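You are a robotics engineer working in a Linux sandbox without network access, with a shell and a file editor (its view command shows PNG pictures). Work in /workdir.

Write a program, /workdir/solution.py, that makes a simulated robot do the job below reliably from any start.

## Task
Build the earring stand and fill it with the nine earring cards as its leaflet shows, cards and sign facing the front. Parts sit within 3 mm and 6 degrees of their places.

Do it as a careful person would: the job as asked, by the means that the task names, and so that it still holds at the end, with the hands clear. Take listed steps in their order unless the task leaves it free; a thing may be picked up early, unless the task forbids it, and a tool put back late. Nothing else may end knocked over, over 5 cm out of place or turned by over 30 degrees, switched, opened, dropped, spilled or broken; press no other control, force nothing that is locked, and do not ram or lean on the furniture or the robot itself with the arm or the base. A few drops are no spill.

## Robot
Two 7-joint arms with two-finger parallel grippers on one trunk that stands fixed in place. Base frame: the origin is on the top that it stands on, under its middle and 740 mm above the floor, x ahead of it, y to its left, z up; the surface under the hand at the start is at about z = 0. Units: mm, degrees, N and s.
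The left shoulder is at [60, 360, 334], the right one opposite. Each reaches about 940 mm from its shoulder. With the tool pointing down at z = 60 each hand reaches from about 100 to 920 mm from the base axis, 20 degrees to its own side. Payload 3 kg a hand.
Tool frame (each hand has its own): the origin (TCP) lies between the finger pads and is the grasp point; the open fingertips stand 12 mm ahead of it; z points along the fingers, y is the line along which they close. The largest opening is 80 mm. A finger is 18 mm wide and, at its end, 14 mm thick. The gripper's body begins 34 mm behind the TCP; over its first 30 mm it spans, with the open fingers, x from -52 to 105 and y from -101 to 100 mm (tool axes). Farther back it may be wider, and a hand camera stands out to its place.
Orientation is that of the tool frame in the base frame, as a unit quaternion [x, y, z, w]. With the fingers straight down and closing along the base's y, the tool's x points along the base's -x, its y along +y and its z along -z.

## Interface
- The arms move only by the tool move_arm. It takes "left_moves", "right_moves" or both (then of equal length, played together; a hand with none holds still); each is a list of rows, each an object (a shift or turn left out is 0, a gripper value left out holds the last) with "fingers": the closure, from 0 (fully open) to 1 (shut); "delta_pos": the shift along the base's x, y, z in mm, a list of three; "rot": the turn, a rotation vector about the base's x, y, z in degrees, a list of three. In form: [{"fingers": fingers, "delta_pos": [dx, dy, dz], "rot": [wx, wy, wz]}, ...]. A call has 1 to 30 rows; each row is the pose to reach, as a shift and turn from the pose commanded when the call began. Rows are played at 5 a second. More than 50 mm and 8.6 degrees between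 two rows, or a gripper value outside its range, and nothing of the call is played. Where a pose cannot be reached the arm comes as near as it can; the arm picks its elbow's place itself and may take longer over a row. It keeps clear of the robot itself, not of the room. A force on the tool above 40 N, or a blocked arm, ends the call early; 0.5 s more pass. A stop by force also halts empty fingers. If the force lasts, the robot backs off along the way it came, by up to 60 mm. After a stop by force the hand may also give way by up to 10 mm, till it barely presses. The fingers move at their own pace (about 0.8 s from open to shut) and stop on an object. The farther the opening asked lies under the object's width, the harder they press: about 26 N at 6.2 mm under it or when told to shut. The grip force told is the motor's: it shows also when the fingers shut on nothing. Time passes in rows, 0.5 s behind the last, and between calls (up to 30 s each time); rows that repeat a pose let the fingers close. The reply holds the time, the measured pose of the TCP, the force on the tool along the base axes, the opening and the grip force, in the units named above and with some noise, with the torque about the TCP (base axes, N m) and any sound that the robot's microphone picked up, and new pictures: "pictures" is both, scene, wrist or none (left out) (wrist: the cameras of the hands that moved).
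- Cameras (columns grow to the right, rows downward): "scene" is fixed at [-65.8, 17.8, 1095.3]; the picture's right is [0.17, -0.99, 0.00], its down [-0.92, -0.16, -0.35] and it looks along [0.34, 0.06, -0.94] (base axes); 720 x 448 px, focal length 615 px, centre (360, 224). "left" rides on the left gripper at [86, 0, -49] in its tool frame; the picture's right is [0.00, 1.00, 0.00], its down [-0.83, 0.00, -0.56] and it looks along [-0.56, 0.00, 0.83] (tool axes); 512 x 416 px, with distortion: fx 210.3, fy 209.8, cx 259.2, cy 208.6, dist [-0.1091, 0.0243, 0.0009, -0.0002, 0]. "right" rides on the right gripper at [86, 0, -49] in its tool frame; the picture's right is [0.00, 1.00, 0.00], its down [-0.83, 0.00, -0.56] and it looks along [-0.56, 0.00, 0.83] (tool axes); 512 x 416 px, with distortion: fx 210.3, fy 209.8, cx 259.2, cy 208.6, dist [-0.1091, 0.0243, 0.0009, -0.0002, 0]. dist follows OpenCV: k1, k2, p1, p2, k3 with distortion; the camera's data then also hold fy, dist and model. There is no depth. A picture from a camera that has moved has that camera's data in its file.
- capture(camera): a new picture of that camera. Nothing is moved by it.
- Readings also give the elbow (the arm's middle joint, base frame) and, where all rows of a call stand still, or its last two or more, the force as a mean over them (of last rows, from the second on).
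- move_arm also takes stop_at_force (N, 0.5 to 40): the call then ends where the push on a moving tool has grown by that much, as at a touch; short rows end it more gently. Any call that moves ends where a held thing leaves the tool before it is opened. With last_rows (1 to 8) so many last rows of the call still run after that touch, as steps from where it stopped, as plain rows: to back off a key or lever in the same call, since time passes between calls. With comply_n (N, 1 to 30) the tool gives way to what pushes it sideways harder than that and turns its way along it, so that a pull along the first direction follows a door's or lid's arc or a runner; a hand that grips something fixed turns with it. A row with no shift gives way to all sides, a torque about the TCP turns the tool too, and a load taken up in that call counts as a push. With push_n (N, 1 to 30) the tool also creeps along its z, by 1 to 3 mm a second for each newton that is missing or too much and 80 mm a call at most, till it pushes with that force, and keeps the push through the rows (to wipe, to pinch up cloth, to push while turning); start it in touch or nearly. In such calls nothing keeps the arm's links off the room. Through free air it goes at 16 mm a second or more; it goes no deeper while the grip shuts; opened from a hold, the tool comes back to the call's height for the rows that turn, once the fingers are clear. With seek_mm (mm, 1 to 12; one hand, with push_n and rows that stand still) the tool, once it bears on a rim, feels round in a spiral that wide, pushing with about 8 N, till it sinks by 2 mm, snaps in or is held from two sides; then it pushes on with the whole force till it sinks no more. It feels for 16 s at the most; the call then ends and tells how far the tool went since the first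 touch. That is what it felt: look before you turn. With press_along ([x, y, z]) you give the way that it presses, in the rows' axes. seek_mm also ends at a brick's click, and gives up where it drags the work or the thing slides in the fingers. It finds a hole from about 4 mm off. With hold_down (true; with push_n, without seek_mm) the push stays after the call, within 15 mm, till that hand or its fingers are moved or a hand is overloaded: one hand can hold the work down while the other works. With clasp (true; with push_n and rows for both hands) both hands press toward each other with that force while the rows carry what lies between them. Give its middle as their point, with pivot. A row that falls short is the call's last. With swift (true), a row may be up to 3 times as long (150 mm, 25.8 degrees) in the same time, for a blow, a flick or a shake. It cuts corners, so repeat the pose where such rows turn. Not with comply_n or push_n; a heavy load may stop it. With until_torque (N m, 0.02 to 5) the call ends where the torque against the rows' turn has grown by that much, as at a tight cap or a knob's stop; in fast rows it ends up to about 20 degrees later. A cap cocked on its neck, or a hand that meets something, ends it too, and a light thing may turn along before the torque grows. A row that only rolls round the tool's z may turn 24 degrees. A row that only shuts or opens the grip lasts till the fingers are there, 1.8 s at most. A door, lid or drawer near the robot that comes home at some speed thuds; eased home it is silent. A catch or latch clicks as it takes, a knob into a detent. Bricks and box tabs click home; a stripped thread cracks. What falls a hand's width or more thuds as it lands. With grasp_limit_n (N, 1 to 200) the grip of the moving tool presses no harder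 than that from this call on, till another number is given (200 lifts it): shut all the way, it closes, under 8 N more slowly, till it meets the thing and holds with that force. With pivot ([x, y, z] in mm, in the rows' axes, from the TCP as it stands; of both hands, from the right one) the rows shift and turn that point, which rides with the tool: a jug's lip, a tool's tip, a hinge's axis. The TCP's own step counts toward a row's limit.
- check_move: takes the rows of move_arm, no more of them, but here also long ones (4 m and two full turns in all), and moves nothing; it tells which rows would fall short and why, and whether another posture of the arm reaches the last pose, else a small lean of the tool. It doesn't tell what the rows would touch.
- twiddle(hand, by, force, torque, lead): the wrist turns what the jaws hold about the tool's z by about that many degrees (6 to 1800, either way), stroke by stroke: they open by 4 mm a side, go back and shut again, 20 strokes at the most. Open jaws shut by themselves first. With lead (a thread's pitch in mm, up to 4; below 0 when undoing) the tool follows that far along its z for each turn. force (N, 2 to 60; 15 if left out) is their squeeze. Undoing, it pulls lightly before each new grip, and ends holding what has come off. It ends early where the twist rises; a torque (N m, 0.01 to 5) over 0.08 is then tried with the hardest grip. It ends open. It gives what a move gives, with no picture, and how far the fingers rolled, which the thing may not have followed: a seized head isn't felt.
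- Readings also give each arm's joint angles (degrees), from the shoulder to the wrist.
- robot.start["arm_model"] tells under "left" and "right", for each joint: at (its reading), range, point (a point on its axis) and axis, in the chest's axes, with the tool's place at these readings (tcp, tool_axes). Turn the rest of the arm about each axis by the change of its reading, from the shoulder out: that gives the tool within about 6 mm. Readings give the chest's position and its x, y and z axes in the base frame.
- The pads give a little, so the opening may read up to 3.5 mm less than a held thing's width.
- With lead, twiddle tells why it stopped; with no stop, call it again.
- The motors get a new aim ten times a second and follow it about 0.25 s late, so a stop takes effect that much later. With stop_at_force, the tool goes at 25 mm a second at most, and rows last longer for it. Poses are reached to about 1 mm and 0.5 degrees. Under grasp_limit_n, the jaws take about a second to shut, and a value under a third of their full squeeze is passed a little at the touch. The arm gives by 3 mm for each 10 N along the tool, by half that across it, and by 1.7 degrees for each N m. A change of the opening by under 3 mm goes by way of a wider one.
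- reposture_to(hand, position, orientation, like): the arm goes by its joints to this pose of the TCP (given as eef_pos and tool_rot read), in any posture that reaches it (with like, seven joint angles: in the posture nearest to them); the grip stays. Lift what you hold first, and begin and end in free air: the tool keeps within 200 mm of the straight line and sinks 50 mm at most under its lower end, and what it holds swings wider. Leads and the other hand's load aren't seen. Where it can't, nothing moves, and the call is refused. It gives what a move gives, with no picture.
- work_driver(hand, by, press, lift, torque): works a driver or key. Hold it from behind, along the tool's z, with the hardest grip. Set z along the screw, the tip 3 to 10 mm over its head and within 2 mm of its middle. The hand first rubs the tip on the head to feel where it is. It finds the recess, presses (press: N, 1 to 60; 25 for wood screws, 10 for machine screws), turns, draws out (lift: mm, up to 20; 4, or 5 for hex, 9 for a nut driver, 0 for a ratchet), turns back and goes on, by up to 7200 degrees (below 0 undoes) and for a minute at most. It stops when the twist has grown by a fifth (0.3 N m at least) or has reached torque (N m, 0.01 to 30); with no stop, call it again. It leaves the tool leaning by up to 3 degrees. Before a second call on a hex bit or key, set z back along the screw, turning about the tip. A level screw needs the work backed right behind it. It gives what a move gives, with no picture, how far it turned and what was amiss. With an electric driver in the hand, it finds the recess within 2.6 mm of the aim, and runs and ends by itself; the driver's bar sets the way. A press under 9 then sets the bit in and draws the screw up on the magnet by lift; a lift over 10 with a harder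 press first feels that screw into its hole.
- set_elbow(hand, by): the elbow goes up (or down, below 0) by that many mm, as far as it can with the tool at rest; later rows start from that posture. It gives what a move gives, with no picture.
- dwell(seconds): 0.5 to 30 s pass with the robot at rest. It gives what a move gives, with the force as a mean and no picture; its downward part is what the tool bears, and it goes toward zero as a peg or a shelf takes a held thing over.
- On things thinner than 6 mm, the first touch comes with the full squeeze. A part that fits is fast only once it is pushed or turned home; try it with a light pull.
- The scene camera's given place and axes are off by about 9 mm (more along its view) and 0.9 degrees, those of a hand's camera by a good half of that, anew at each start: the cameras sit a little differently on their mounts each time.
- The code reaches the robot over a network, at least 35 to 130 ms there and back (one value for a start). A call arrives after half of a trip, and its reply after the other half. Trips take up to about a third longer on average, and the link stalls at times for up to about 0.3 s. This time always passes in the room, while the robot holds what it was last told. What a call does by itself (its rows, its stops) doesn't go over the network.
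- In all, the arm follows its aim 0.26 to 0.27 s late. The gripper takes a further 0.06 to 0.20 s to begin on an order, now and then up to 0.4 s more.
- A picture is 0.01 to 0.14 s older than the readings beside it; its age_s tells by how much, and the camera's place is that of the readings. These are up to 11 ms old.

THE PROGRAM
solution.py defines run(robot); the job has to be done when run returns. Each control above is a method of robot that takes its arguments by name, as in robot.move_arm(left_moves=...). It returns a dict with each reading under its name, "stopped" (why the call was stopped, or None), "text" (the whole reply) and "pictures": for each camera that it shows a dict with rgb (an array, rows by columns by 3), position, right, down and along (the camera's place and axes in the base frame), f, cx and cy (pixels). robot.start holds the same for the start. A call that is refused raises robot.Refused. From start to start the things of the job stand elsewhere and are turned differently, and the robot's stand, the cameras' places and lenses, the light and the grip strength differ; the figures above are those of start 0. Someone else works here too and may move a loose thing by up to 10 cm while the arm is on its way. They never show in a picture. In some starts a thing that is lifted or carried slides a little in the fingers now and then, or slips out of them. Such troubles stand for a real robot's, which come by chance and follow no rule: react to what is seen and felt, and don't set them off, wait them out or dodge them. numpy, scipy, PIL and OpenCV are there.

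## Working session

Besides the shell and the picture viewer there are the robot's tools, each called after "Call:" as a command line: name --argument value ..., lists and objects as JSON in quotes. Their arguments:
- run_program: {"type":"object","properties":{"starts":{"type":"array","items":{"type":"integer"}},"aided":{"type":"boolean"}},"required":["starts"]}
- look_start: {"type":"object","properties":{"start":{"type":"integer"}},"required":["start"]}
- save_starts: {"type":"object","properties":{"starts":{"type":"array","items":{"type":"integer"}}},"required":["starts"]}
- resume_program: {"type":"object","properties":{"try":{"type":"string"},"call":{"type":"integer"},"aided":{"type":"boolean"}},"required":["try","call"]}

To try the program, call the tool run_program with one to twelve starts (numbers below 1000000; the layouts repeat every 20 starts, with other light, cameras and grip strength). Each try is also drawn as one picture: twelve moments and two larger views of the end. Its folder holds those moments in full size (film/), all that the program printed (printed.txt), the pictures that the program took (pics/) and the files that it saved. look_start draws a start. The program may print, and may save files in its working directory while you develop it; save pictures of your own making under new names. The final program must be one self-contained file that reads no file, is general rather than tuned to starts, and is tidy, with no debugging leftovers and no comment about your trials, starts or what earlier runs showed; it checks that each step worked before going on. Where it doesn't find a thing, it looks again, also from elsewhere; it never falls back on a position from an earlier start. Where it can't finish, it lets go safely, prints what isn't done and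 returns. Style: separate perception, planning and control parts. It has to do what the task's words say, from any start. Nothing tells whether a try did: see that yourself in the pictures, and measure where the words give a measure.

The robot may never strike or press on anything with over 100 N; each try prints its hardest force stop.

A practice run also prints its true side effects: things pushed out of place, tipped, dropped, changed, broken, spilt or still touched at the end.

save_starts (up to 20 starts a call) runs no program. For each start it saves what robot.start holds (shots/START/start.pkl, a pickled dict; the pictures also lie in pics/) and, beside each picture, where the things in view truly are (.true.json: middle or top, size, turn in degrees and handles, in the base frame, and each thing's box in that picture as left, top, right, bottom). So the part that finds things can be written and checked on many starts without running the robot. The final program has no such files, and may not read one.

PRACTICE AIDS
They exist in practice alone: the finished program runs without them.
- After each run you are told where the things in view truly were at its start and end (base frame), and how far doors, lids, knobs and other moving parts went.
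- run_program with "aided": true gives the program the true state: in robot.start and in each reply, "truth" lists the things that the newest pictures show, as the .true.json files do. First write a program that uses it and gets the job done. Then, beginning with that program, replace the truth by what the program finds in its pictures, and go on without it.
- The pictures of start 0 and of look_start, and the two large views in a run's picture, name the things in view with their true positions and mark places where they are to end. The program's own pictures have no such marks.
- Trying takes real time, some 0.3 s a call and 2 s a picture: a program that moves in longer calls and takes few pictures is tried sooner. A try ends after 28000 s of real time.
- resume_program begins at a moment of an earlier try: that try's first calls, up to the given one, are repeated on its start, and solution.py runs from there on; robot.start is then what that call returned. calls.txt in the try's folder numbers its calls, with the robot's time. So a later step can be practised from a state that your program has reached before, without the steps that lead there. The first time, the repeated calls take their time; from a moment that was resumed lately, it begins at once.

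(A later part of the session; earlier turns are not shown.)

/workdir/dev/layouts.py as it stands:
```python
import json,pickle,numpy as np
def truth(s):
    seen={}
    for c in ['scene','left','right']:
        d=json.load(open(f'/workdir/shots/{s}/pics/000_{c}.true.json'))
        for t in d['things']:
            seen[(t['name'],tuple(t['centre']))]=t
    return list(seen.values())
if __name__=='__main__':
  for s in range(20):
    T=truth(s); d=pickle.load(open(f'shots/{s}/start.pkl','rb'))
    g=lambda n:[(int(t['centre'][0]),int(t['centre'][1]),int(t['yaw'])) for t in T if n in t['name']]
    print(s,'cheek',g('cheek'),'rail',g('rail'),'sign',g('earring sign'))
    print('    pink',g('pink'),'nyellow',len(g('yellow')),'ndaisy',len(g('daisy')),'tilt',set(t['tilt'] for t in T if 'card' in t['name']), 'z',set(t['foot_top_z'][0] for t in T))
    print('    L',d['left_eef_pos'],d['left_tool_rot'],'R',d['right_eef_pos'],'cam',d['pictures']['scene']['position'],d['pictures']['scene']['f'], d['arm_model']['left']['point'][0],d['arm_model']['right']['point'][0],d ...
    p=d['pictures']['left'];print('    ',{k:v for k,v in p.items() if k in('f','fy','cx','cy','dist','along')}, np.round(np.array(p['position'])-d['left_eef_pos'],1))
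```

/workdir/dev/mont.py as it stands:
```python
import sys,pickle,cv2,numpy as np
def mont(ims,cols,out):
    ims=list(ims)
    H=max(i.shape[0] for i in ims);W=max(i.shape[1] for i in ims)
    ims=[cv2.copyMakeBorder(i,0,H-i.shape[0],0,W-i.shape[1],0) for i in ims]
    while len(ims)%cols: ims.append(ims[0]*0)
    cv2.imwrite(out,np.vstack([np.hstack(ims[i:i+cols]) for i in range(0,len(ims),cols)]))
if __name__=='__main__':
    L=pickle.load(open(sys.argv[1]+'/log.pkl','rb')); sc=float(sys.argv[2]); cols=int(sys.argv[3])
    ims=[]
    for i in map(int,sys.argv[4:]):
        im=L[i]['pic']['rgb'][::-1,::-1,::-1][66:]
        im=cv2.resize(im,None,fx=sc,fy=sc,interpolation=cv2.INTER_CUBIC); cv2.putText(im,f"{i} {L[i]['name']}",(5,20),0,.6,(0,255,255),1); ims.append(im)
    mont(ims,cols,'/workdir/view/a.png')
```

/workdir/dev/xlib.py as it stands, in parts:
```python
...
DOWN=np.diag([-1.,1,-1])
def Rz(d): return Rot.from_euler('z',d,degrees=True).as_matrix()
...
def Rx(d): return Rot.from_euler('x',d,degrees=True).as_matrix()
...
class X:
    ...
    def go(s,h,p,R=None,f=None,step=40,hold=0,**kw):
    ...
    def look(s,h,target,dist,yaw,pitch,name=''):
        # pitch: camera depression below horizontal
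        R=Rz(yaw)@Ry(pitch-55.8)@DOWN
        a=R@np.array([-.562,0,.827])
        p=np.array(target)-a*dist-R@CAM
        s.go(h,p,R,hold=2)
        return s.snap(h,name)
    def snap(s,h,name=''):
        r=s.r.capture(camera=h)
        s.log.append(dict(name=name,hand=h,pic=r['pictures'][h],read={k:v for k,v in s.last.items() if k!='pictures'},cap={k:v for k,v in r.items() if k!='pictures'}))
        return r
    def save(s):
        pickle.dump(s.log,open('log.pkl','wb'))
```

View /workdir/view/a.png

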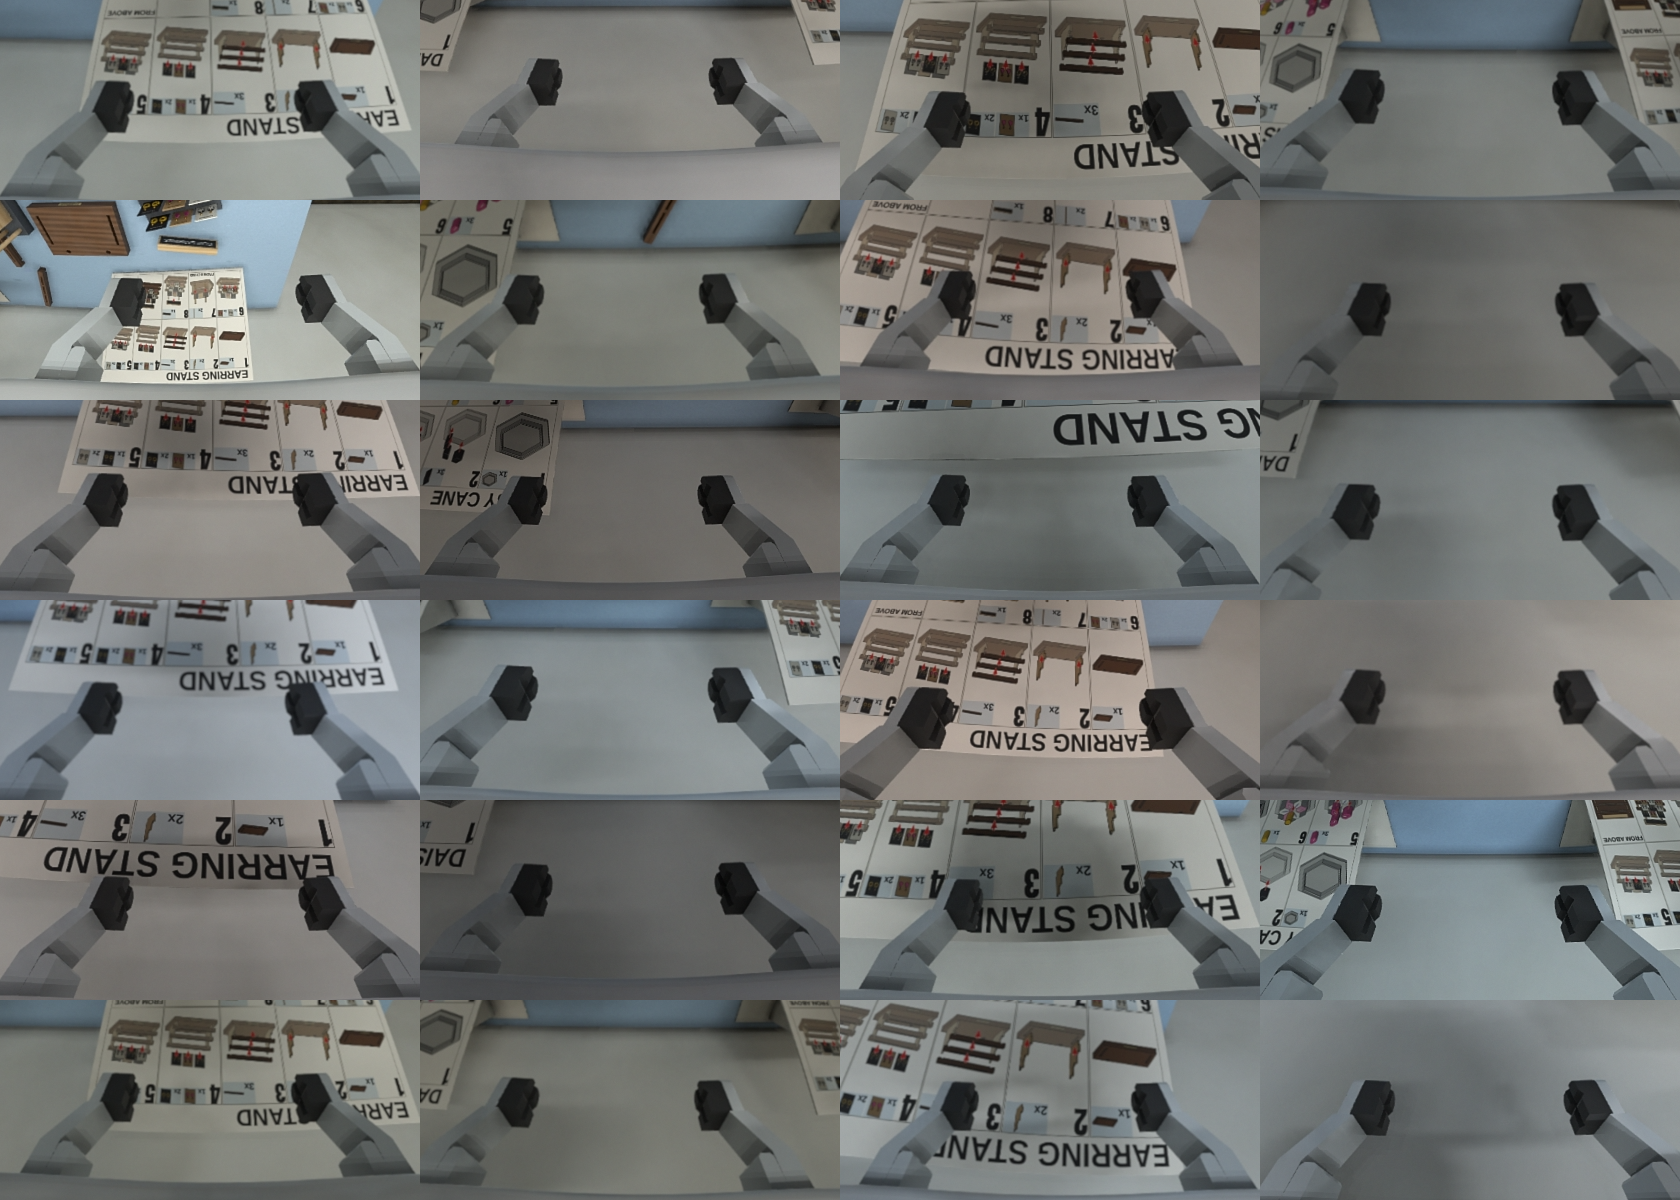

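Call:
save_starts --starts '[20,21,22,23,24,25,26,27,28,29,30,31,32,33,34,35,36,37,38,39]'

```text
shots/20: start.pkl, pics/000_scene.true.json, pics/000_right.true.json, pics/000_left.true.json
shots/21: start.pkl, pics/000_scene.true.json, pics/000_right.true.json, pics/000_left.true.json
shots/22: start.pkl, pics/000_scene.true.json, pics/000_right.true.json, pics/000_left.true.json
shots/23: start.pkl, pics/000_scene.true.json, pics/000_right.true.json, pics/000_left.true.json
shots/24: start.pkl, pics/000_scene.true.json, pics/000_right.true.json, pics/000_left.true.json
shots/25: start.pkl, pics/000_scene.true.json, pics/000_right.true.json, pics/000_left.true.json
shots/26: start.pkl, pics/000_scene.true.json, pics/000_right.true.json, pics/000_left.true.json
shots/27: start.pkl, pics/000_scene.true.json, pics/000_right.true.json, pics/000_left.true.json
shots/28: start.pkl, pics/000_scene.true.json, pics/000_right.true.json, pics/000_left.true.json
shots/29: start.pkl, pics/000_scene.true.json, pics/000_right.true.json, pics/000_left.true.json
shots/30: start.pkl, pics/000_scene.true.json, pics/000_right.true.json, pics/000_left.true.json
shots/31: start.pkl, pics/000_scene.true.json, pics/000_right.true.json, pics/000_left.true.json
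shots/32: start.pkl, pics/000_scene.true.json, pics/000_right.true.json, pics/000_left.true.json
shots/33: start.pkl, pics/000_scene.true.json, pics/000_right.true.json, pics/000_left.true.json
shots/34: start.pkl, pics/000_scene.true.json, pics/000_right.true.json, pics/000_left.true.json
shots/35: start.pkl, pics/000_scene.true.json, pics/000_right.true.json, pics/000_left.true.json
shots/36: start.pkl, pics/000_scene.true.json, pics/000_right.true.json, pics/000_left.true.json
shots/37: start.pkl, pics/000_scene.true.json, pics/000_right.true.json, pics/000_left.true.json
shots/38: start.pkl, pics/000_scene.true.json, pics/000_right.true.json, pics/000_left.true.json
shots/39: start.pkl, pics/000_scene.true.json, pics/000_right.true.json, pics/000_left.true.json
```

```bash
cd /workdir; python3 - <<'E'
import sys;sys.path.append('dev')
from layouts import *; from mont import mont; import cv2
for s in (0,20,1,21,2,22,14,34):
    T=truth(s); d=pickle.load(open(f'shots/{s}/start.pkl','rb'))
    g=lambda n:[(int(t['centre'][0]),int(t['centre'][1]),int(t['yaw'])) for t in T if n in t['name']]
    print(s,'cheek',g('cheek'),'rail',g('rail'),'sign',g('earring sign'),d['left_eef_pos'],d['pictures']['scene']['position'],d['pictures']['scene']['f'])
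ims=[]
for s in (0,2,12,14,15,19):
    p=pickle.load(open(f'shots/{s}/start.pkl','rb'))['pictures']['scene']
    X,Y=np.meshgrid(np.arange(800,-100,-2.),np.arange(1000,-700,-2.),indexing='ij')
    P=np.stack([X,Y,X*0+20],-1)-p['position']
    z=P@p['along'];u=P@p['right']/z*p['f']+p['cx'];v=P@p['down']/z*p['f']+p['cy']
    im=cv2.remap(np.ascontiguousarray(p['rgb'][...,::-1]),u.astype('f'),v.astype('f'),1)
    for x in range(0,800,100):
        for y in range(-600,1000,100): cv2.circle(im,((1000-y)//2,(800-x)//2),1+2*(y%500==0 and x%500==0),(0,255,255),-1)
    cv2.putText(im,str(s),(10,30),0,1,(0,255,255),2)
    for y in(360,-360):cv2.circle(im,((1000-y)//2,370),4,(0,0,255),-1)
    ims.append(im)
mont(ims,2,'view/a.png')
E
```

```text
0 cheek [(282, -97, -85), (285, -141, -85)] rail [(346, -209, -1), (391, -254, 2), (287, -339, 11)] sign [(428, 361, -107)] [485.3, 295.1, 324.5] [ -65.8   17.8 1095.3] 615.4
20 cheek [(282, -97, -85), (285, -141, -85)] rail [(346, -209, -1), (391, -254, 2), (287, -339, 11)] sign [(428, 361, -107)] [517.9, 292.7, 277.3] [ -11.3   36.2 1097.4] 615.4
1 cheek [(324, -238, -100), (316, -281, -100)] rail [(381, -353, 2), (375, -408, -9), (319, -500, -6)] sign [(420, 164, 113)] [553.3, 84.7, 277.4] [  68.9  -78.5 1109.6] 615.4
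21 cheek [(324, -238, -100), (316, -281, -100)] rail [(381, -353, 2), (375, -408, -9), (319, -500, -6)] sign [(420, 164, 113)] [607.1, 81.4, 323.0] [  36.8  102.1 1054.2] 472.2
2 cheek [(219, 250, -86), (222, 206, -86)] rail [(370, 156, 0), (607, 181, -20), (317, 16, -13)] sign [(381, 717, -98)] [68.3, 779.8, 381.9] [-695.7 1369.  1183.5] 615.4
22 cheek [(219, 250, -86), (222, 206, -86)] rail [(370, 156, 0), (607, 181, -20), (317, 16, -13)] sign [(381, 717, -98)] [68.4, 779.9, 309.3] [ 120.9 1220.9  661. ] 510.8
14 cheek [(203, 172, -96), (198, 129, -96)] rail [(354, 71, 0), (336, -8, -9), (243, -116, 1)] sign [(402, 629, -96)] [399.0, 491.5, 382.1] [ 108.8   -1.6 1055.2] 451.2
34 cheek [(203, 172, -96), (198, 129, -96)] rail [(354, 71, 0), (336, -8, -9), (243, -116, 1)] sign [(402, 629, -96)] [431.0, 515.3, 356.1] [ 101.7   45.8 1068.2] 523.7
```

View /workdir/view/a.png

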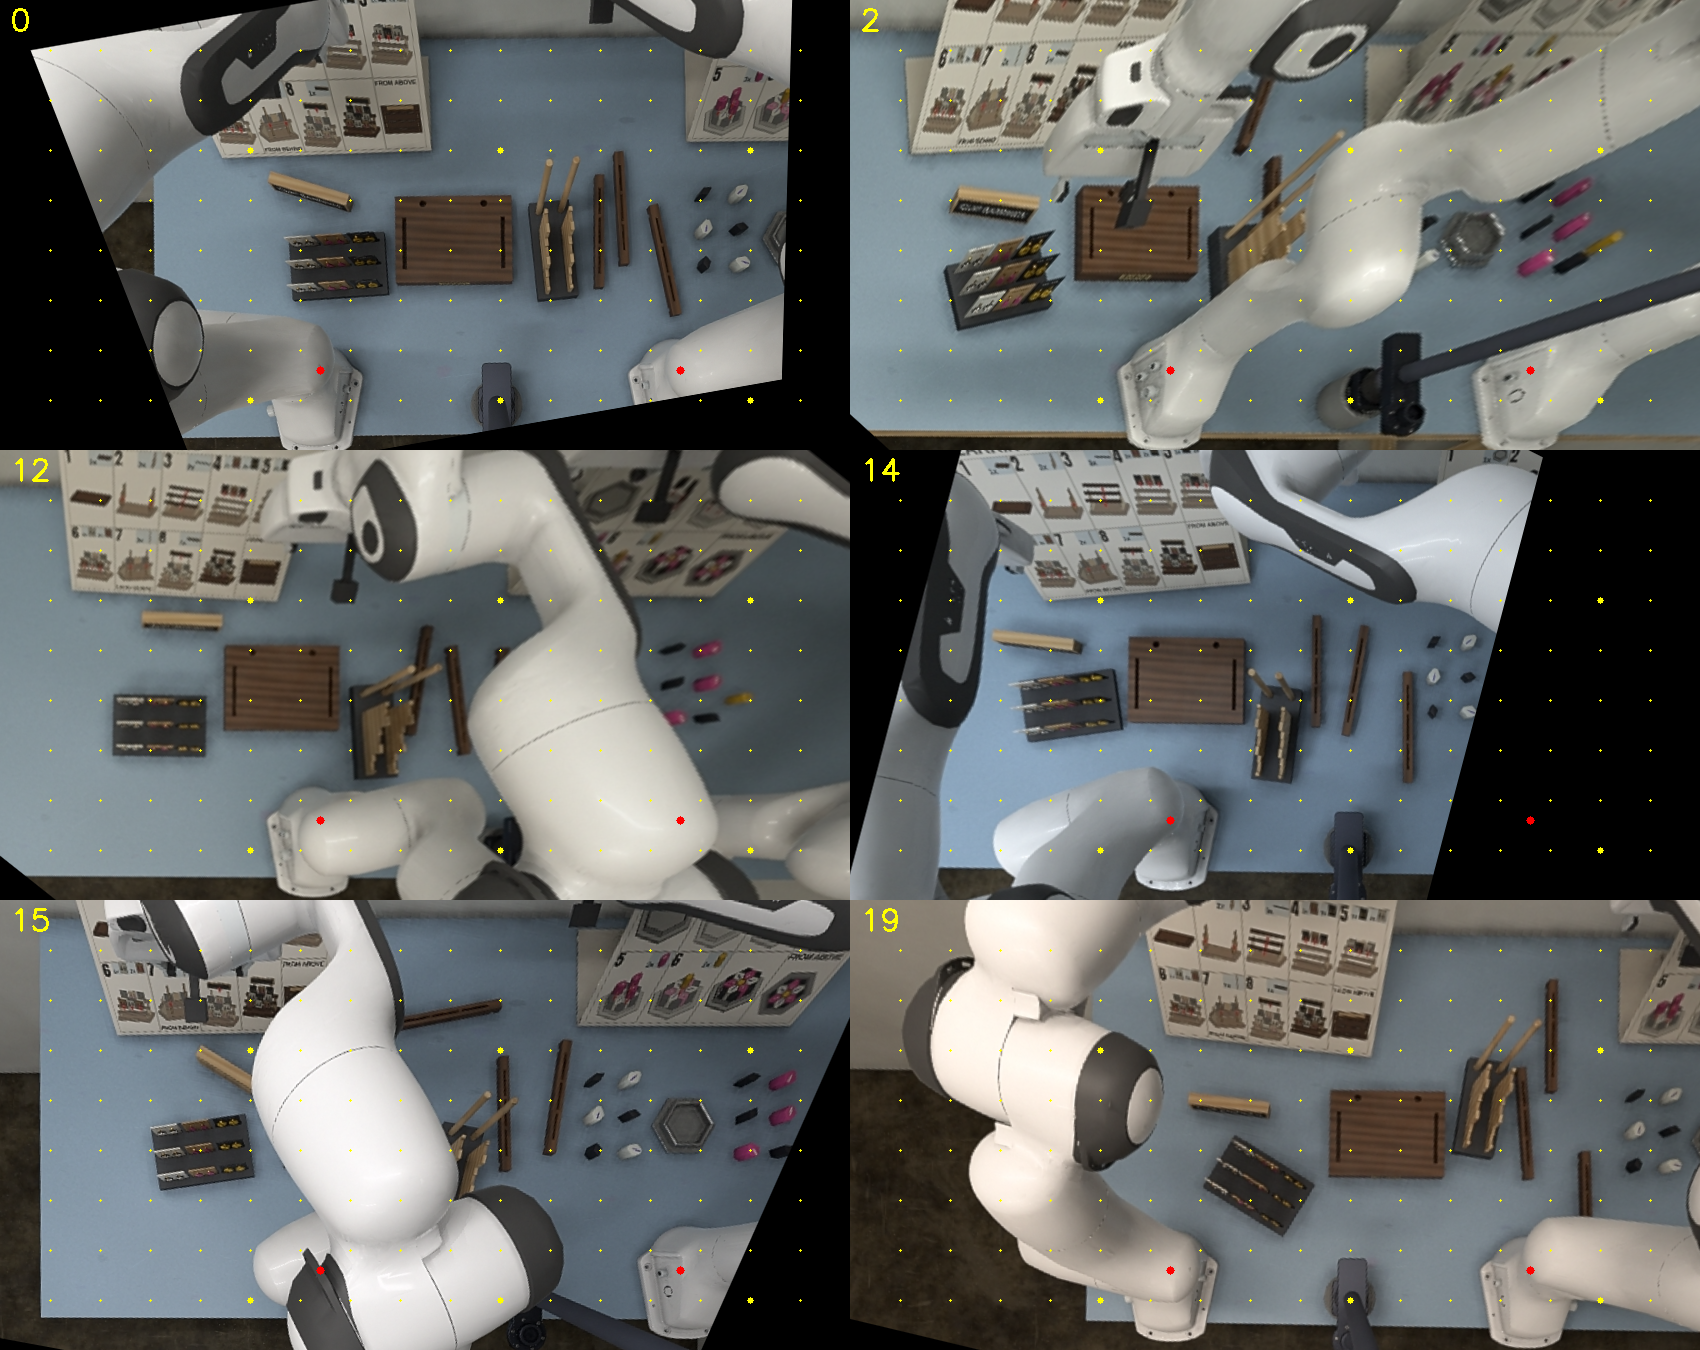

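```bash
cd /workdir; cat dev/xlib.py - > solution.py <<'E'
def run(robot):
    x=X(robot)
    B=[320,93,20]
    try:
        x.go('right',[420,-400,350],DOWN)
        x.go('left',[400,250,330],DOWN)
        for t,d,yaw,pit in [(B,300,0,90),(B,190,0,90),(B,190,-90,90),([320,190,20],140,-90,85),([320,150,20],190,-170,70),([320,150,20],190,-90,55),([300,110,20],190,-10,50),([340,130,20],150,0,80),([340,150,20],200,60,80)]:
            x.look('left',t,d,yaw,pit,'base')
        for t,d,yaw,pit in [([290,280,20],230,80,65),([300,280,40],190,20,55),([400,330,20],200,10,75),([430,360,20],160,-20,50),([320,310,20],210,-20,95),([310,310,20],210,-100,90),([300,310,30],220,-170,70),([350,200,20],300,-90,70)]:
            x.look('left',t,d,yaw,pit,'rack')
        for t,d,yaw,pit in [([280,-97,70],200,-85,35),([270,-97,70],190,-60,45)]:
            x.look('left',t,d,yaw,pit,'cheek')
        x.go('left',[400,300,330],DOWN)
        x.go('left',[420,100,330],DOWN)
        x.look('right',[400,100,380],230,90,5,'hand')
        x.go('left',[420,100,330],Rz(-90)@DOWN)
        x.snap('right','hand')
        x.go('left',[420,100,330],Rz(-90)@DOWN,f=1,hold=5)
        x.snap('right','hand')
        x.look('right',[420,100,335],135,90,15,'hand')
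        x.go('left',[420,100,330],Rz(-90)@DOWN,f=.8,hold=5)
        x.snap('right','hand')
        x.look('right',[400,100,380],260,90,5,'hand')
        x.go('left',[420,100,330],DOWN)
        x.go('left',[400,50,380],Rx(-90)@DOWN,f=0,hold=4)
        x.snap('right','hand')
        x.go('left',[420,400,330],DOWN)
        x.go('right',[420,-300,350],DOWN)
        for t,d,yaw,pit in [([330,-300,0],280,0,85),([290,-119,60],290,5,90),([260,-119,80],190,85,80),([270,-141,70],190,95,45),([340,-290,10],190,90,85),([340,-330,10],180,0,90),([350,-330,10],220,-80,70)]:
            x.look('right',t,d,yaw,pit,'rails')
    finally:
        x.save()
E
```

```text
(no output)
```

Call:
run_program --starts '[0]' --aided true

```text
start 0: the program ran to its end; ended at 101 s after 73 calls; force stops 1, the hardest at 40 N; side effects: none; picture: runs/006_start0/film.png
truly, at the start (base frame, mm): stepped cheek middle [282.0, -97.0, 66.0], turned -85.0 degrees; sign post middle [381.0, -88.0, 112.0], turned -85.0 degrees; stepped cheek middle [285.0, -141.0, 66.0], turned -85.0 degrees; sign post middle [385.0, -132.0, 112.0], turned -85.0 degrees; slotted rail middle [346.0, -209.0, 10.0], turned -1.0 degrees; slotted rail middle [391.0, -254.0, 10.0], turned 2.0 degrees; slotted rail middle [287.0, -339.0, 10.0], turned 11.0 degrees; earring sign middle [428.0, 361.0, 18.0], turned -107.0 degrees; pink drop earring card middle [235.0, 308.0, 38.0], turned -87.0 degrees; daisy earring card middle [231.0, 367.0, 38.0], turned -87.0 degrees; pink drop earring card middle [280.0, 311.0, 38.0], turned -87.0 degrees; daisy earring card middle [276.0, 370.0, 38.0], turned -87.0 degrees; yellow hoop earring card middle [238.0, 249.0, 38.0], turned -87.0 degrees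; daisy earring card middle [321.0, 372.0, 38.0], turned -87.0 degrees; yellow hoop earring card middle [283.0, 252.0, 38.0], turned -87.0 degrees; pink drop earring card middle [324.0, 313.0, 38.0], turned -87.0 degrees
truly, at the end (base frame, mm): stepped cheek middle [282.0, -97.0, 66.0], turned -85.0 degrees; sign post middle [381.0, -88.0, 112.0], turned -85.0 degrees; stepped cheek middle [285.0, -141.0, 66.0], turned -85.0 degrees; sign post middle [385.0, -132.0, 112.0], turned -85.0 degrees; slotted rail middle [346.0, -209.0, 10.0], turned -1.0 degrees; slotted rail middle [391.0, -254.0, 10.0], turned 2.0 degrees; slotted rail middle [287.0, -339.0, 10.0], turned 11.0 degrees; earring sign middle [428.0, 361.0, 18.0], turned -107.0 degrees; pink drop earring card middle [235.0, 308.0, 38.0], turned -87.0 degrees; pink drop earring card middle [280.0, 311.0, 38.0], turned -87.0 degrees; yellow hoop earring card middle [238.0, 249.0, 38.0], turned -87.0 degrees; yellow hoop earring card middle [283.0, 252.0, 38.0], turned -87.0 degrees; pink drop earring card middle [324.0, 313.0, 38.0], turned -87.0 degrees; yellow hoop earring card middle [328.0, 254.0, 38.0], turned -87.0 degrees; white petal log middle [345.0, -415.0, 18.0], turned -10.0 degrees; black filler log middle [415.0, -415.0, 18.0], turned -150.0 degrees
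6 -0.3] [-0.16 -0.41  0.57] F [0.3, 0.4, -0.2] w 79.8 q [-23.8, -27.5, 40.8, 156.7, 112.4, 92.1, -43.0] None t 74.0
left to [420. 400. 330.] err [-1.1  3.3  0.5] [-0.34 -0.34 -0.11] F [0.1, -0.6, 0.6] w 79.8 q [-55.7, -46.3, 43.1, 149.4, 31.9, 70.9, -34.3] None t 77.0
right to [ 420. -300.  350.] err [0.6 0.6 0.1] [ 0.23  0.23 -0.46] F [0.6, -0.6, 0.0] w 79.8 q [31.4, -35.5, -19.6, 147.9, -12.0, 66.7, 20.5] None t 80.2
right to [ 356.5 -300.   193.7] err [ 0.67  0.4  -0.24] [-0.28  0.09 -0.16] F [0.4, -0.6, 0.7] w 79.8 q [36.2, -12.9, -27.6, 151.9, -1.0, 68.5, 11.6] None t 82.2
right to [ 333.1 -115.2  260.7] err [ 1.65 -0.27 -2.09] [-0.16  0.16 -0.03] F [-0.2, -0.4, -0.7] w 79.8 q [47.7, -7.1, -13.9, 136.7, 14.4, 81.3, 23.3] None t 84.2
right to [262.2 -93.9 186.7] err [-0.69  0.73  0.21] [-0.14 -0.06  0.04] F [-0.5, 0.1, -0.5] w 79.8 q [62.9, -10.2, -4.9, 151.8, -13.3, 61.1, -18.0] None t 87.4
right to [ 273.5 -181.4  171.8] err [-0.34  1.03 -0.63] [ 0.01 -0.19 -0.38] F [0.4, -0.3, 1.0] w 79.8 q [-18.9, -75.4, 72.4, 173.8, 81.5, 80.6, -109.5] None t 91.4
right to [ 340.  -255.6  114.1] err [-30.8   34.83  26.61] [18.16  0.67  1.93] F [0.9, -0.3, 0.2] w 79.8 q [-30.8, -77.4, 86.8, 165.9, 72.9, 75.6, -106.1] None t 92.8
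t: 92.8
left_eef_pos: [419.0, 403.3, 330.1]
left_tool_rot: [0.001, 1.0, -0.002, 0.003]
left_wrist_force: [-0.2, 0.5, 0.0]
left_torque: [-0.04, 0.01, 0.01]
left_width: 79.8
left_grasp_force: 0.0
left_joint angles: [-55.5, -46.3, 43.1, 149.5, 31.9, 70.7, -34.2]
left_elbow: [0.4, 174.1, 592.0]
right_eef_pos: [309.2, -220.8, 140.7]
right_tool_rot: [0.716, -0.691, 0.067, 0.069]
right_wrist_force: [0.9, -0.3, 0.2]
right_torque: [0.01, -0.02, 0.02]
right_width: 79.8
right_grasp_force: 0.0
right_joint angles: [-30.8, -77.4, 86.8, 165.9, 72.9, 75.6, -106.1]
right_elbow: [-163.1, -131.6, 406.6]
right hand out of reach, approached as far as the arm can: row 4 (row 4: the arm would meet the robot's body; short by 15.0 mm and 5.0 degrees)
right joints allow a turn about the tool's z of: [0.0, -160.0]
chest position: [-0.1, -0.0, 334.2]
chest axes: [[1.0, 0.0, 0.0], [0.0, 1.0, 0.0], [0.0, 0.0, 1.0]]
stops so far: 1, the hardest at 40 N
right to [ 383.3 -330.   100.7] err [-1.61 -0.9   0.7 ] [ 0.03 -0.01  0.11] F [-1.1, -0.4, 1.7] w 79.8 q [-50.5, 14.2, 52.5, 146.2, -10.0, 60.0, 12.3] None t 97.8
right to [ 349.3 -326.1  147.6] err [ 0.19 -0.04  0.07] [0.23 0.14 0.24] F [-0.1, 0.0, -1.3] w 79.8 q [-42.0, -30.2, 52.1, 169.8, 56.1, 47.6, 39.8] None t 101.0
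```

```bash
cd /workdir; grep -E "^(left|right) (to|hand)|stopp" runs/006_start0/printed.txt | cut -c1-230 | head -34; python3 dev/mont.py runs/006_start0 1.7 2 19 20 21 22 23 24
```

```text
right to [ 420. -400.  350.] err [-0.8 -2.4 -1.6] [ 0.23 -0.11  0.11] F [-0.1, -0.3, -0.2] w 79.8 q [7.3, -35.1, -12.7, 149.0, -7.8, 65.6, 0.0] None t 2.2
left to [400. 250. 330.] err [-0.2  0.3 -0.5] [ 0.   -0.11  0.  ] F [-0.1, 0.6, 0.5] w 79.8 q [9.4, -34.6, 7.9, 151.9, 5.0, 62.4, 13.6] None t 3.5
left to [363.3  93.  230.7] err [-1.71 -2.   -0.39] [-0.11  0.1   0.03] F [-0.5, -0.2, 0.7] w 79.8 q [17.3, 0.5, 16.2, 132.7, 18.5, 77.0, 24.4] None t 5.5
left to [363.3  93.  120.7] err [ 1.29 -0.2  -1.1 ] [-0.11 -0.01  0.03] F [0.8, 0.2, 0.6] w 79.8 q [18.0, 14.0, 16.0, 135.3, 16.9, 61.3, 22.3] None t 7.1
left to [320.   49.7 120.7] err [-0.4   0.11 -0.1 ] [-0.15  0.15  0.05] F [0.1, 0.1, 0.2] w 79.8 q [31.1, 15.1, 25.9, 134.2, -26.3, 65.3, -13.9] None t 10.5
left to [320.  151.3  74.3] err [-0.5   1.23 -1.89] [ 0.05 -0.08 -0.02] F [0.2, -0.3, 0.1] w 79.8 q [24.3, 10.0, 20.4, 152.1, -34.2, 45.8, -15.1] None t 12.1
left to [313.8 148.9 129.4] err [-0.84 -0.01  0.36] [-0.09  0.13 -0.07] F [-0.3, 0.2, -0.1] w 79.8 q [27.2, -12.3, 10.1, 171.9, -38.3, 13.2, -96.0] None t 15.3
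left to [320.  172.3 127.3] err [ 1.1  -0.48 -0.43] [-0.01 -0.   -0.  ] F [-0.1, 0.3, 0.3] w 79.8 q [32.2, -12.1, 4.3, 170.5, 4.2, 21.1, -57.4] None t 18.5
left to [268.9 115.5 125. ] err [-0.43 -0.78  0.12] [ 0.03 -0.07  0.24] F [-0.4, -0.7, -0.2] w 79.8 q [22.4, -13.9, 34.4, 172.7, 13.8, 15.3, 33.3] None t 21.7
left to [372.1 130.   87.3] err [ 0.29 -0.2   1.6 ] [0.14 0.04 0.09] F [0.1, 0.1, 1.1] w 79.8 q [11.5, 12.4, 20.0, 143.9, 11.6, 45.8, 22.3] None t 23.5
left to [351.7 170.3 136.5] err [ 0.58  0.41 -0.14] [-0.06  0.02 -0.1 ] F [-0.2, -0.6, -0.3] w 79.8 q [8.7, -7.9, 18.9, 161.2, 47.5, 37.7, 46.1] None t 26.1
left to [286.5 260.1 165.8] err [  9.81 -13.5   -5.52] [-2.16  0.78 -2.92] F [-0.3, 0.0, -0.1] w 79.8 q [-37.7, -81.8, 75.7, 173.8, 82.9, 91.7, 45.0] None t 28.7
left hand out of reach, approached as far as the arm can: row 4 (row 4: joint 4 at its end (1 is at the shoulder); short by 18.0 mm and 4.0 degrees)
left to [279.1 272.4 147.3] err [ 15.64 -24.38  12.07] [-8.75  8.43 53.07] F [-0.3, -0.1, 0.9] w 79.8 q [-37.7, -82.7, 76.3, 173.8, 82.8, 92.4, 41.4] None t 29.5
left hand out of reach, approached as far as the arm can: row 1 (row 1: the arm would meet the robot's body; short by 2.0 mm and 4.0 degrees)
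left to [413.  332.3 138.1] err [-106.48  -75.79   18.26] [ 5.53 -5.91 57.19] F [-0.2, -0.2, -0.3] w 79.8 q [-43.9, -79.8, 77.0, 171.1, 81.2, 92.0, 31.9] None t 30.3
left hand out of reach, approached as far as the arm can: row 1 (row 1: the arm would meet the robot's body; short by 5.0 mm and 2.0 degrees)
left to [418.5 364.2 102. ] err [ 0.63 -0.5   0.9 ] [-0.23  0.13 -0.09] F [-0.5, 0.0, 0.3] w 79.8 q [-79.4, -50.2, 94.7, 158.7, 84.5, 50.5, -76.6] None t 34.2
left to [370.4 291.6 136.5] err [0.47 0.35 1.84] [0.08 0.05 0.29] F [0.3, -0.5, 1.2] w 79.8 q [-79.7, -56.4, 96.4, 140.2, 40.8, 87.7, -44.2] None t 36.4
left to [302.5 267.3 140.7] err [1.02 1.45 1.6 ] [0.31 0.1  0.2 ] F [-0.5, 0.6, 0.4] w 79.8 q [-24.8, -54.9, 86.9, 170.3, 37.3, 50.1, -86.3] None t 39.6
left to [303.9 310.7 167.6] err [  0.66 -29.39 -17.03] [ 10.7  -10.53  47.63] F [0.3, -0.9, 1.3] w 79.8 q [-16.5, -98.7, 100.0, 173.8, 78.0, 80.3, -132.3] None t 41.2
left hand out of reach, approached as far as the arm can: row 4 (row 4: joint 2, 4 at its end (1 is at the shoulder); short by 5.0 mm and 6.0 degrees)
left to [350.  231.4 232.8] err [-25.    25.64 -43.49] [  7.83  -0.66 -17.06] F [0.1, -0.7, 0.1] w 79.8 q [-30.8, -92.4, 83.7, 166.1, 65.8, 82.0, -123.4] None t 42.4
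left hand out of reach, approached as far as the arm can: row 3 (row 3: the arm would meet the robot's body; short by 14.0 mm and 5.0 degrees)
left to [274.3 -31.4 169. ] err [0.24 1.01 1.13] [-0.25  0.19 -0.34] F [0.2, -1.0, -0.2] w 79.8 q [-22.7, -69.2, 86.4, 151.3, 98.5, 70.6, -84.8] None t 45.0
left to [249.7 -61.9 171.8] err [0.49 0.86 1.17] [-0.28 -0.04 -0.04] F [0.6, -0.2, 0.5] w 79.8 q [-19.5, -53.2, 89.9, 145.0, 75.5, 52.3, -43.4] None t 47.4
left to [400. 300. 330.] err [-0.3  2.9 -1.1] [-0.34 -0.23 -0.11] F [0.1, -0.6, 0.7] w 79.8 q [-45.3, -55.2, 46.9, 151.2, 38.5, 76.7, -24.2] None t 50.2
left to [420. 100. 330.] err [ 0.2  1.4 -2. ] [ 0.   -0.34 -0.11] F [-0.7, 0.1, 0.3] w 79.8 q [-43.2, -53.2, 65.5, 134.6, 47.9, 79.1, -2.1] None t 52.0
right to [400.  -36.4 435.4] err [ 0.6   0.28 -0.21] [-0.06 -0.08 -0.22] F [-0.5, -0.4, -0.3] w 79.8 q [75.7, -38.2, -36.2, 147.1, 29.0, 33.5, -70.9] None t 55.6
left to [420. 100. 330.] err [0.7 1.5 0. ] [-0.32  0.32 -0.4 ] F [0.0, 0.0, -0.8] w 79.8 q [-29.3, -35.2, 58.0, 136.2, 32.2, 68.1, -80.4] None t 58.6
left to [420. 100. 330.] err [0.7 1.5 0.1] [-0.32  0.32 -0.32] F [0.5, -0.5, 0.4] w 0.0 q [-29.3, -35.3, 58.0, 136.2, 32.2, 68.1, -80.3] None t 61.2
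right to [420.   67.1 388.7] err [ -0.7  -15.76   6.14] [1.48 0.31 0.55] F [0.1, -1.2, 0.7] w 79.8 q [109.0, -30.9, -61.0, 137.4, 5.6, 27.3, -50.5] stopped in row 5 (right hand): the force on the tool passed its limit at 40 N (the
stopped in row 5 (right hand): the force on the tool passed its limit at 40 N (the readings are from after the stop) (hand on the other arm); the commanded pose is now the measured one
left to [420. 100. 330.] err [1.2 2.5 0.1] [-0.32  0.32 -0.32] F [-0.4, 1.0, 0.4] w 16.2 q [-29.2, -35.2, 57.8, 136.2, 32.2, 68.0, -80.5] None t 65.5
```

View /workdir/view/a.png

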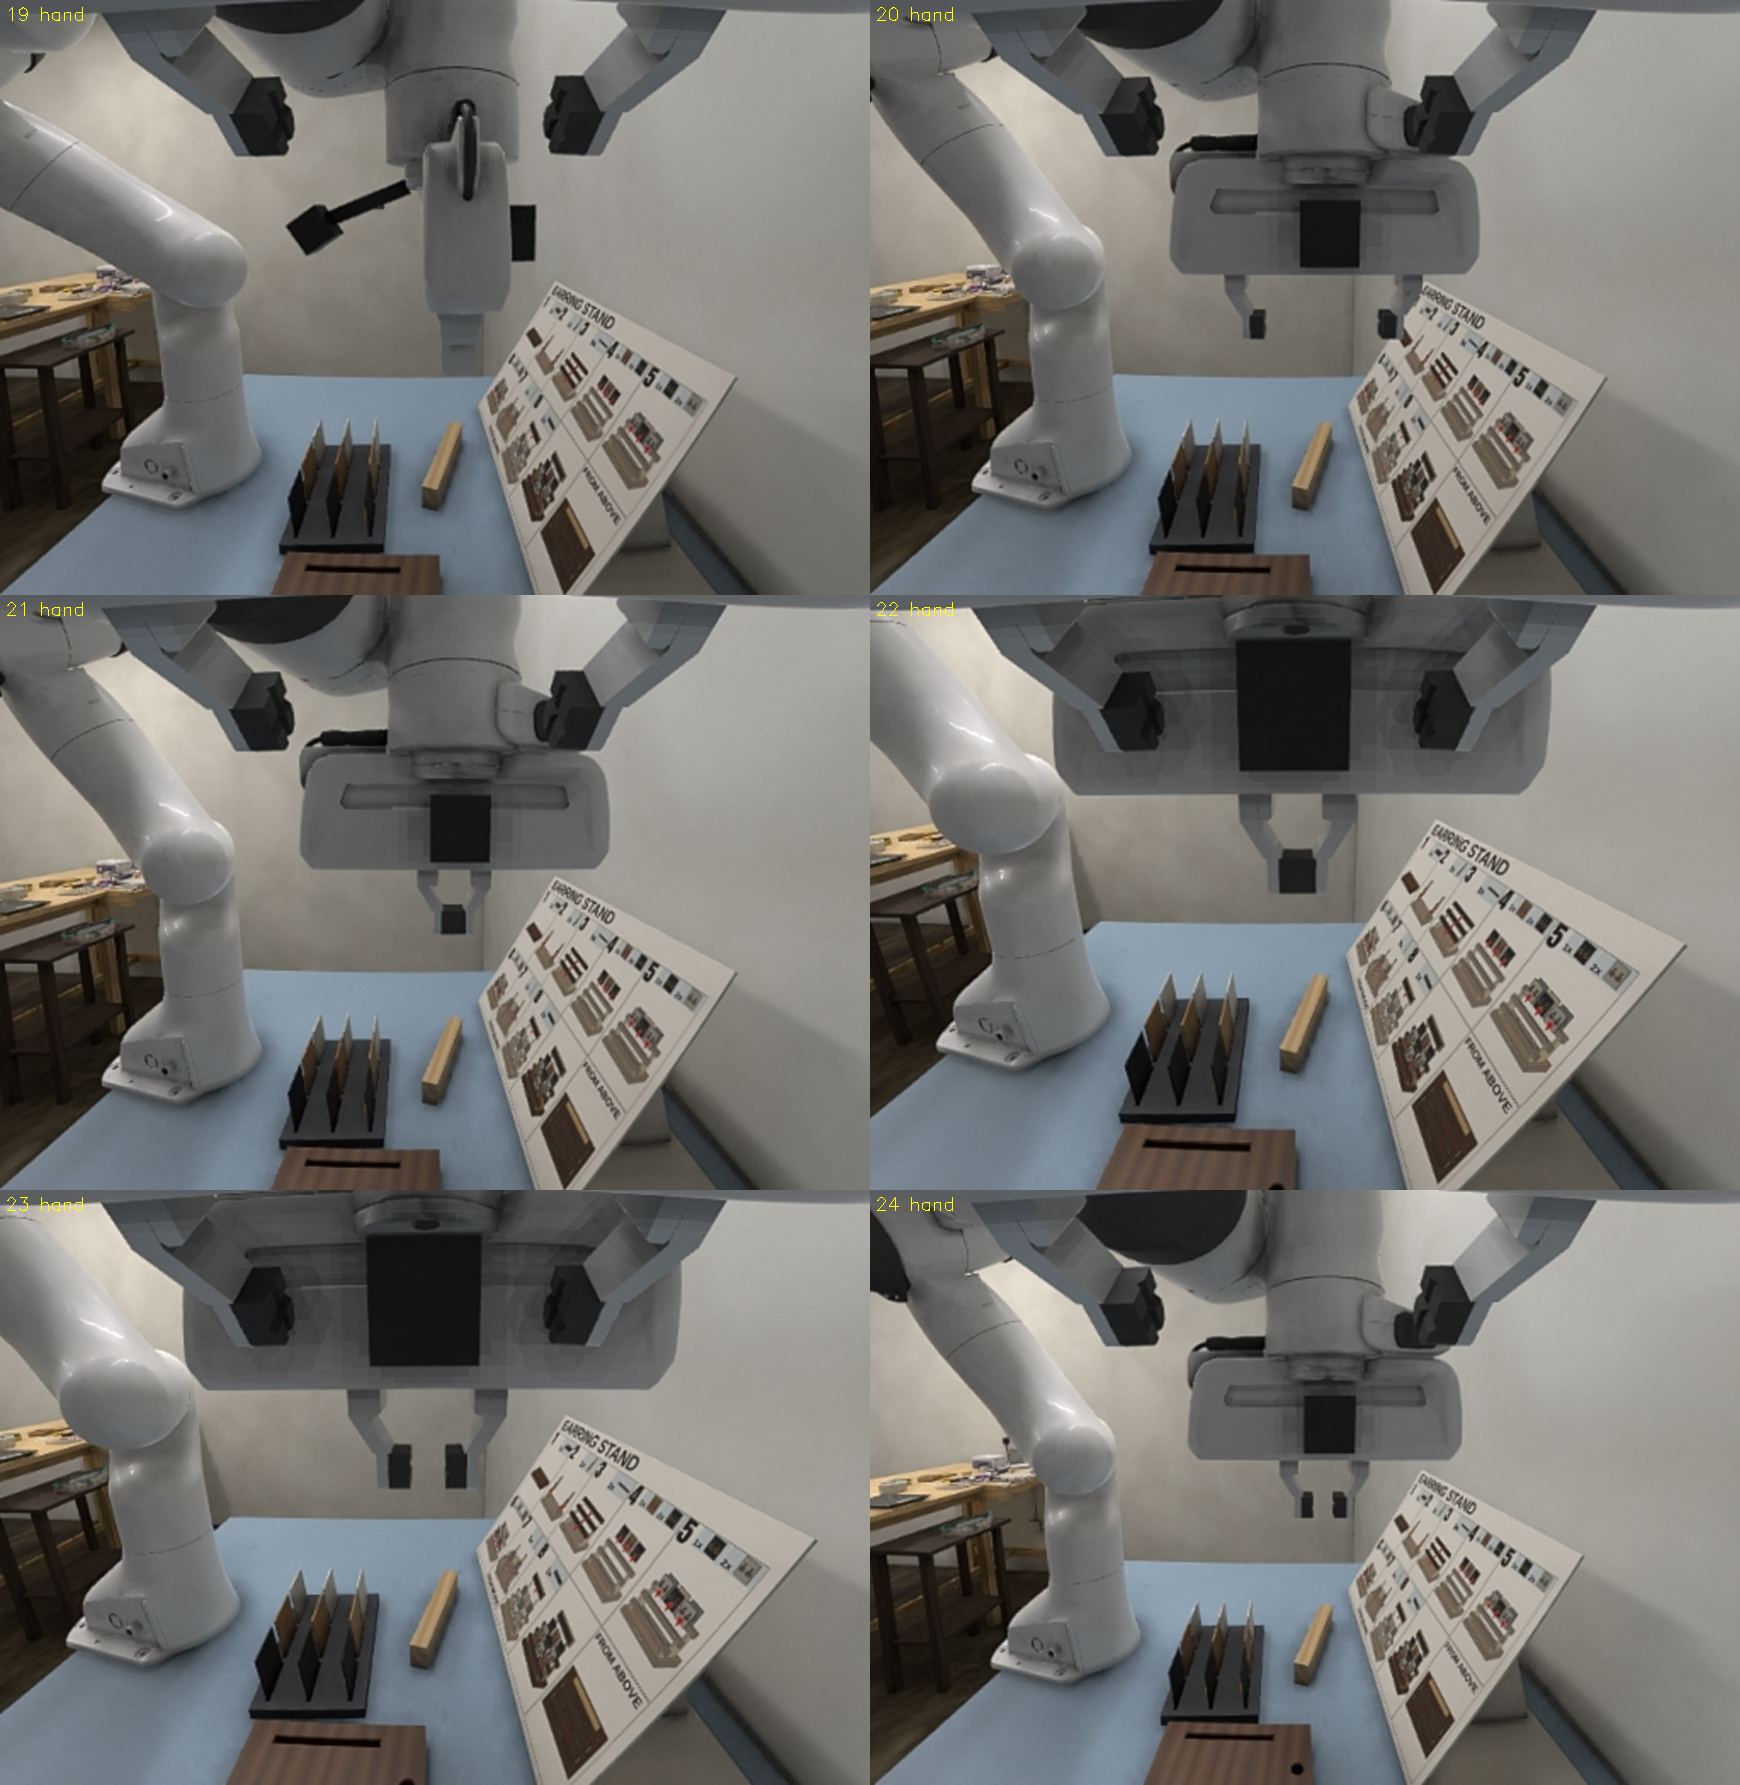

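```bash
cd /workdir; python3 - <<'E'
import pickle,cv2,numpy as np,sys
sys.path.append('dev');from mont import mont
L=pickle.load(open('runs/006_start0/log.pkl','rb'))
def c(i,x,y,w=130,h=100,s=6): return cv2.resize(L[i]['pic']['rgb'][::-1,::-1,::-1][y:y+h,x:x+w],None,fx=s,fy=s,interpolation=cv2.INTER_NEAREST)
mont([c(1,115,105),c(17,200,140,156,120,5),c(10,180,150,156,120,5),c(31,170,100,156,120,5)],2,'view/a.png')
E
```

```text
(no output)
```

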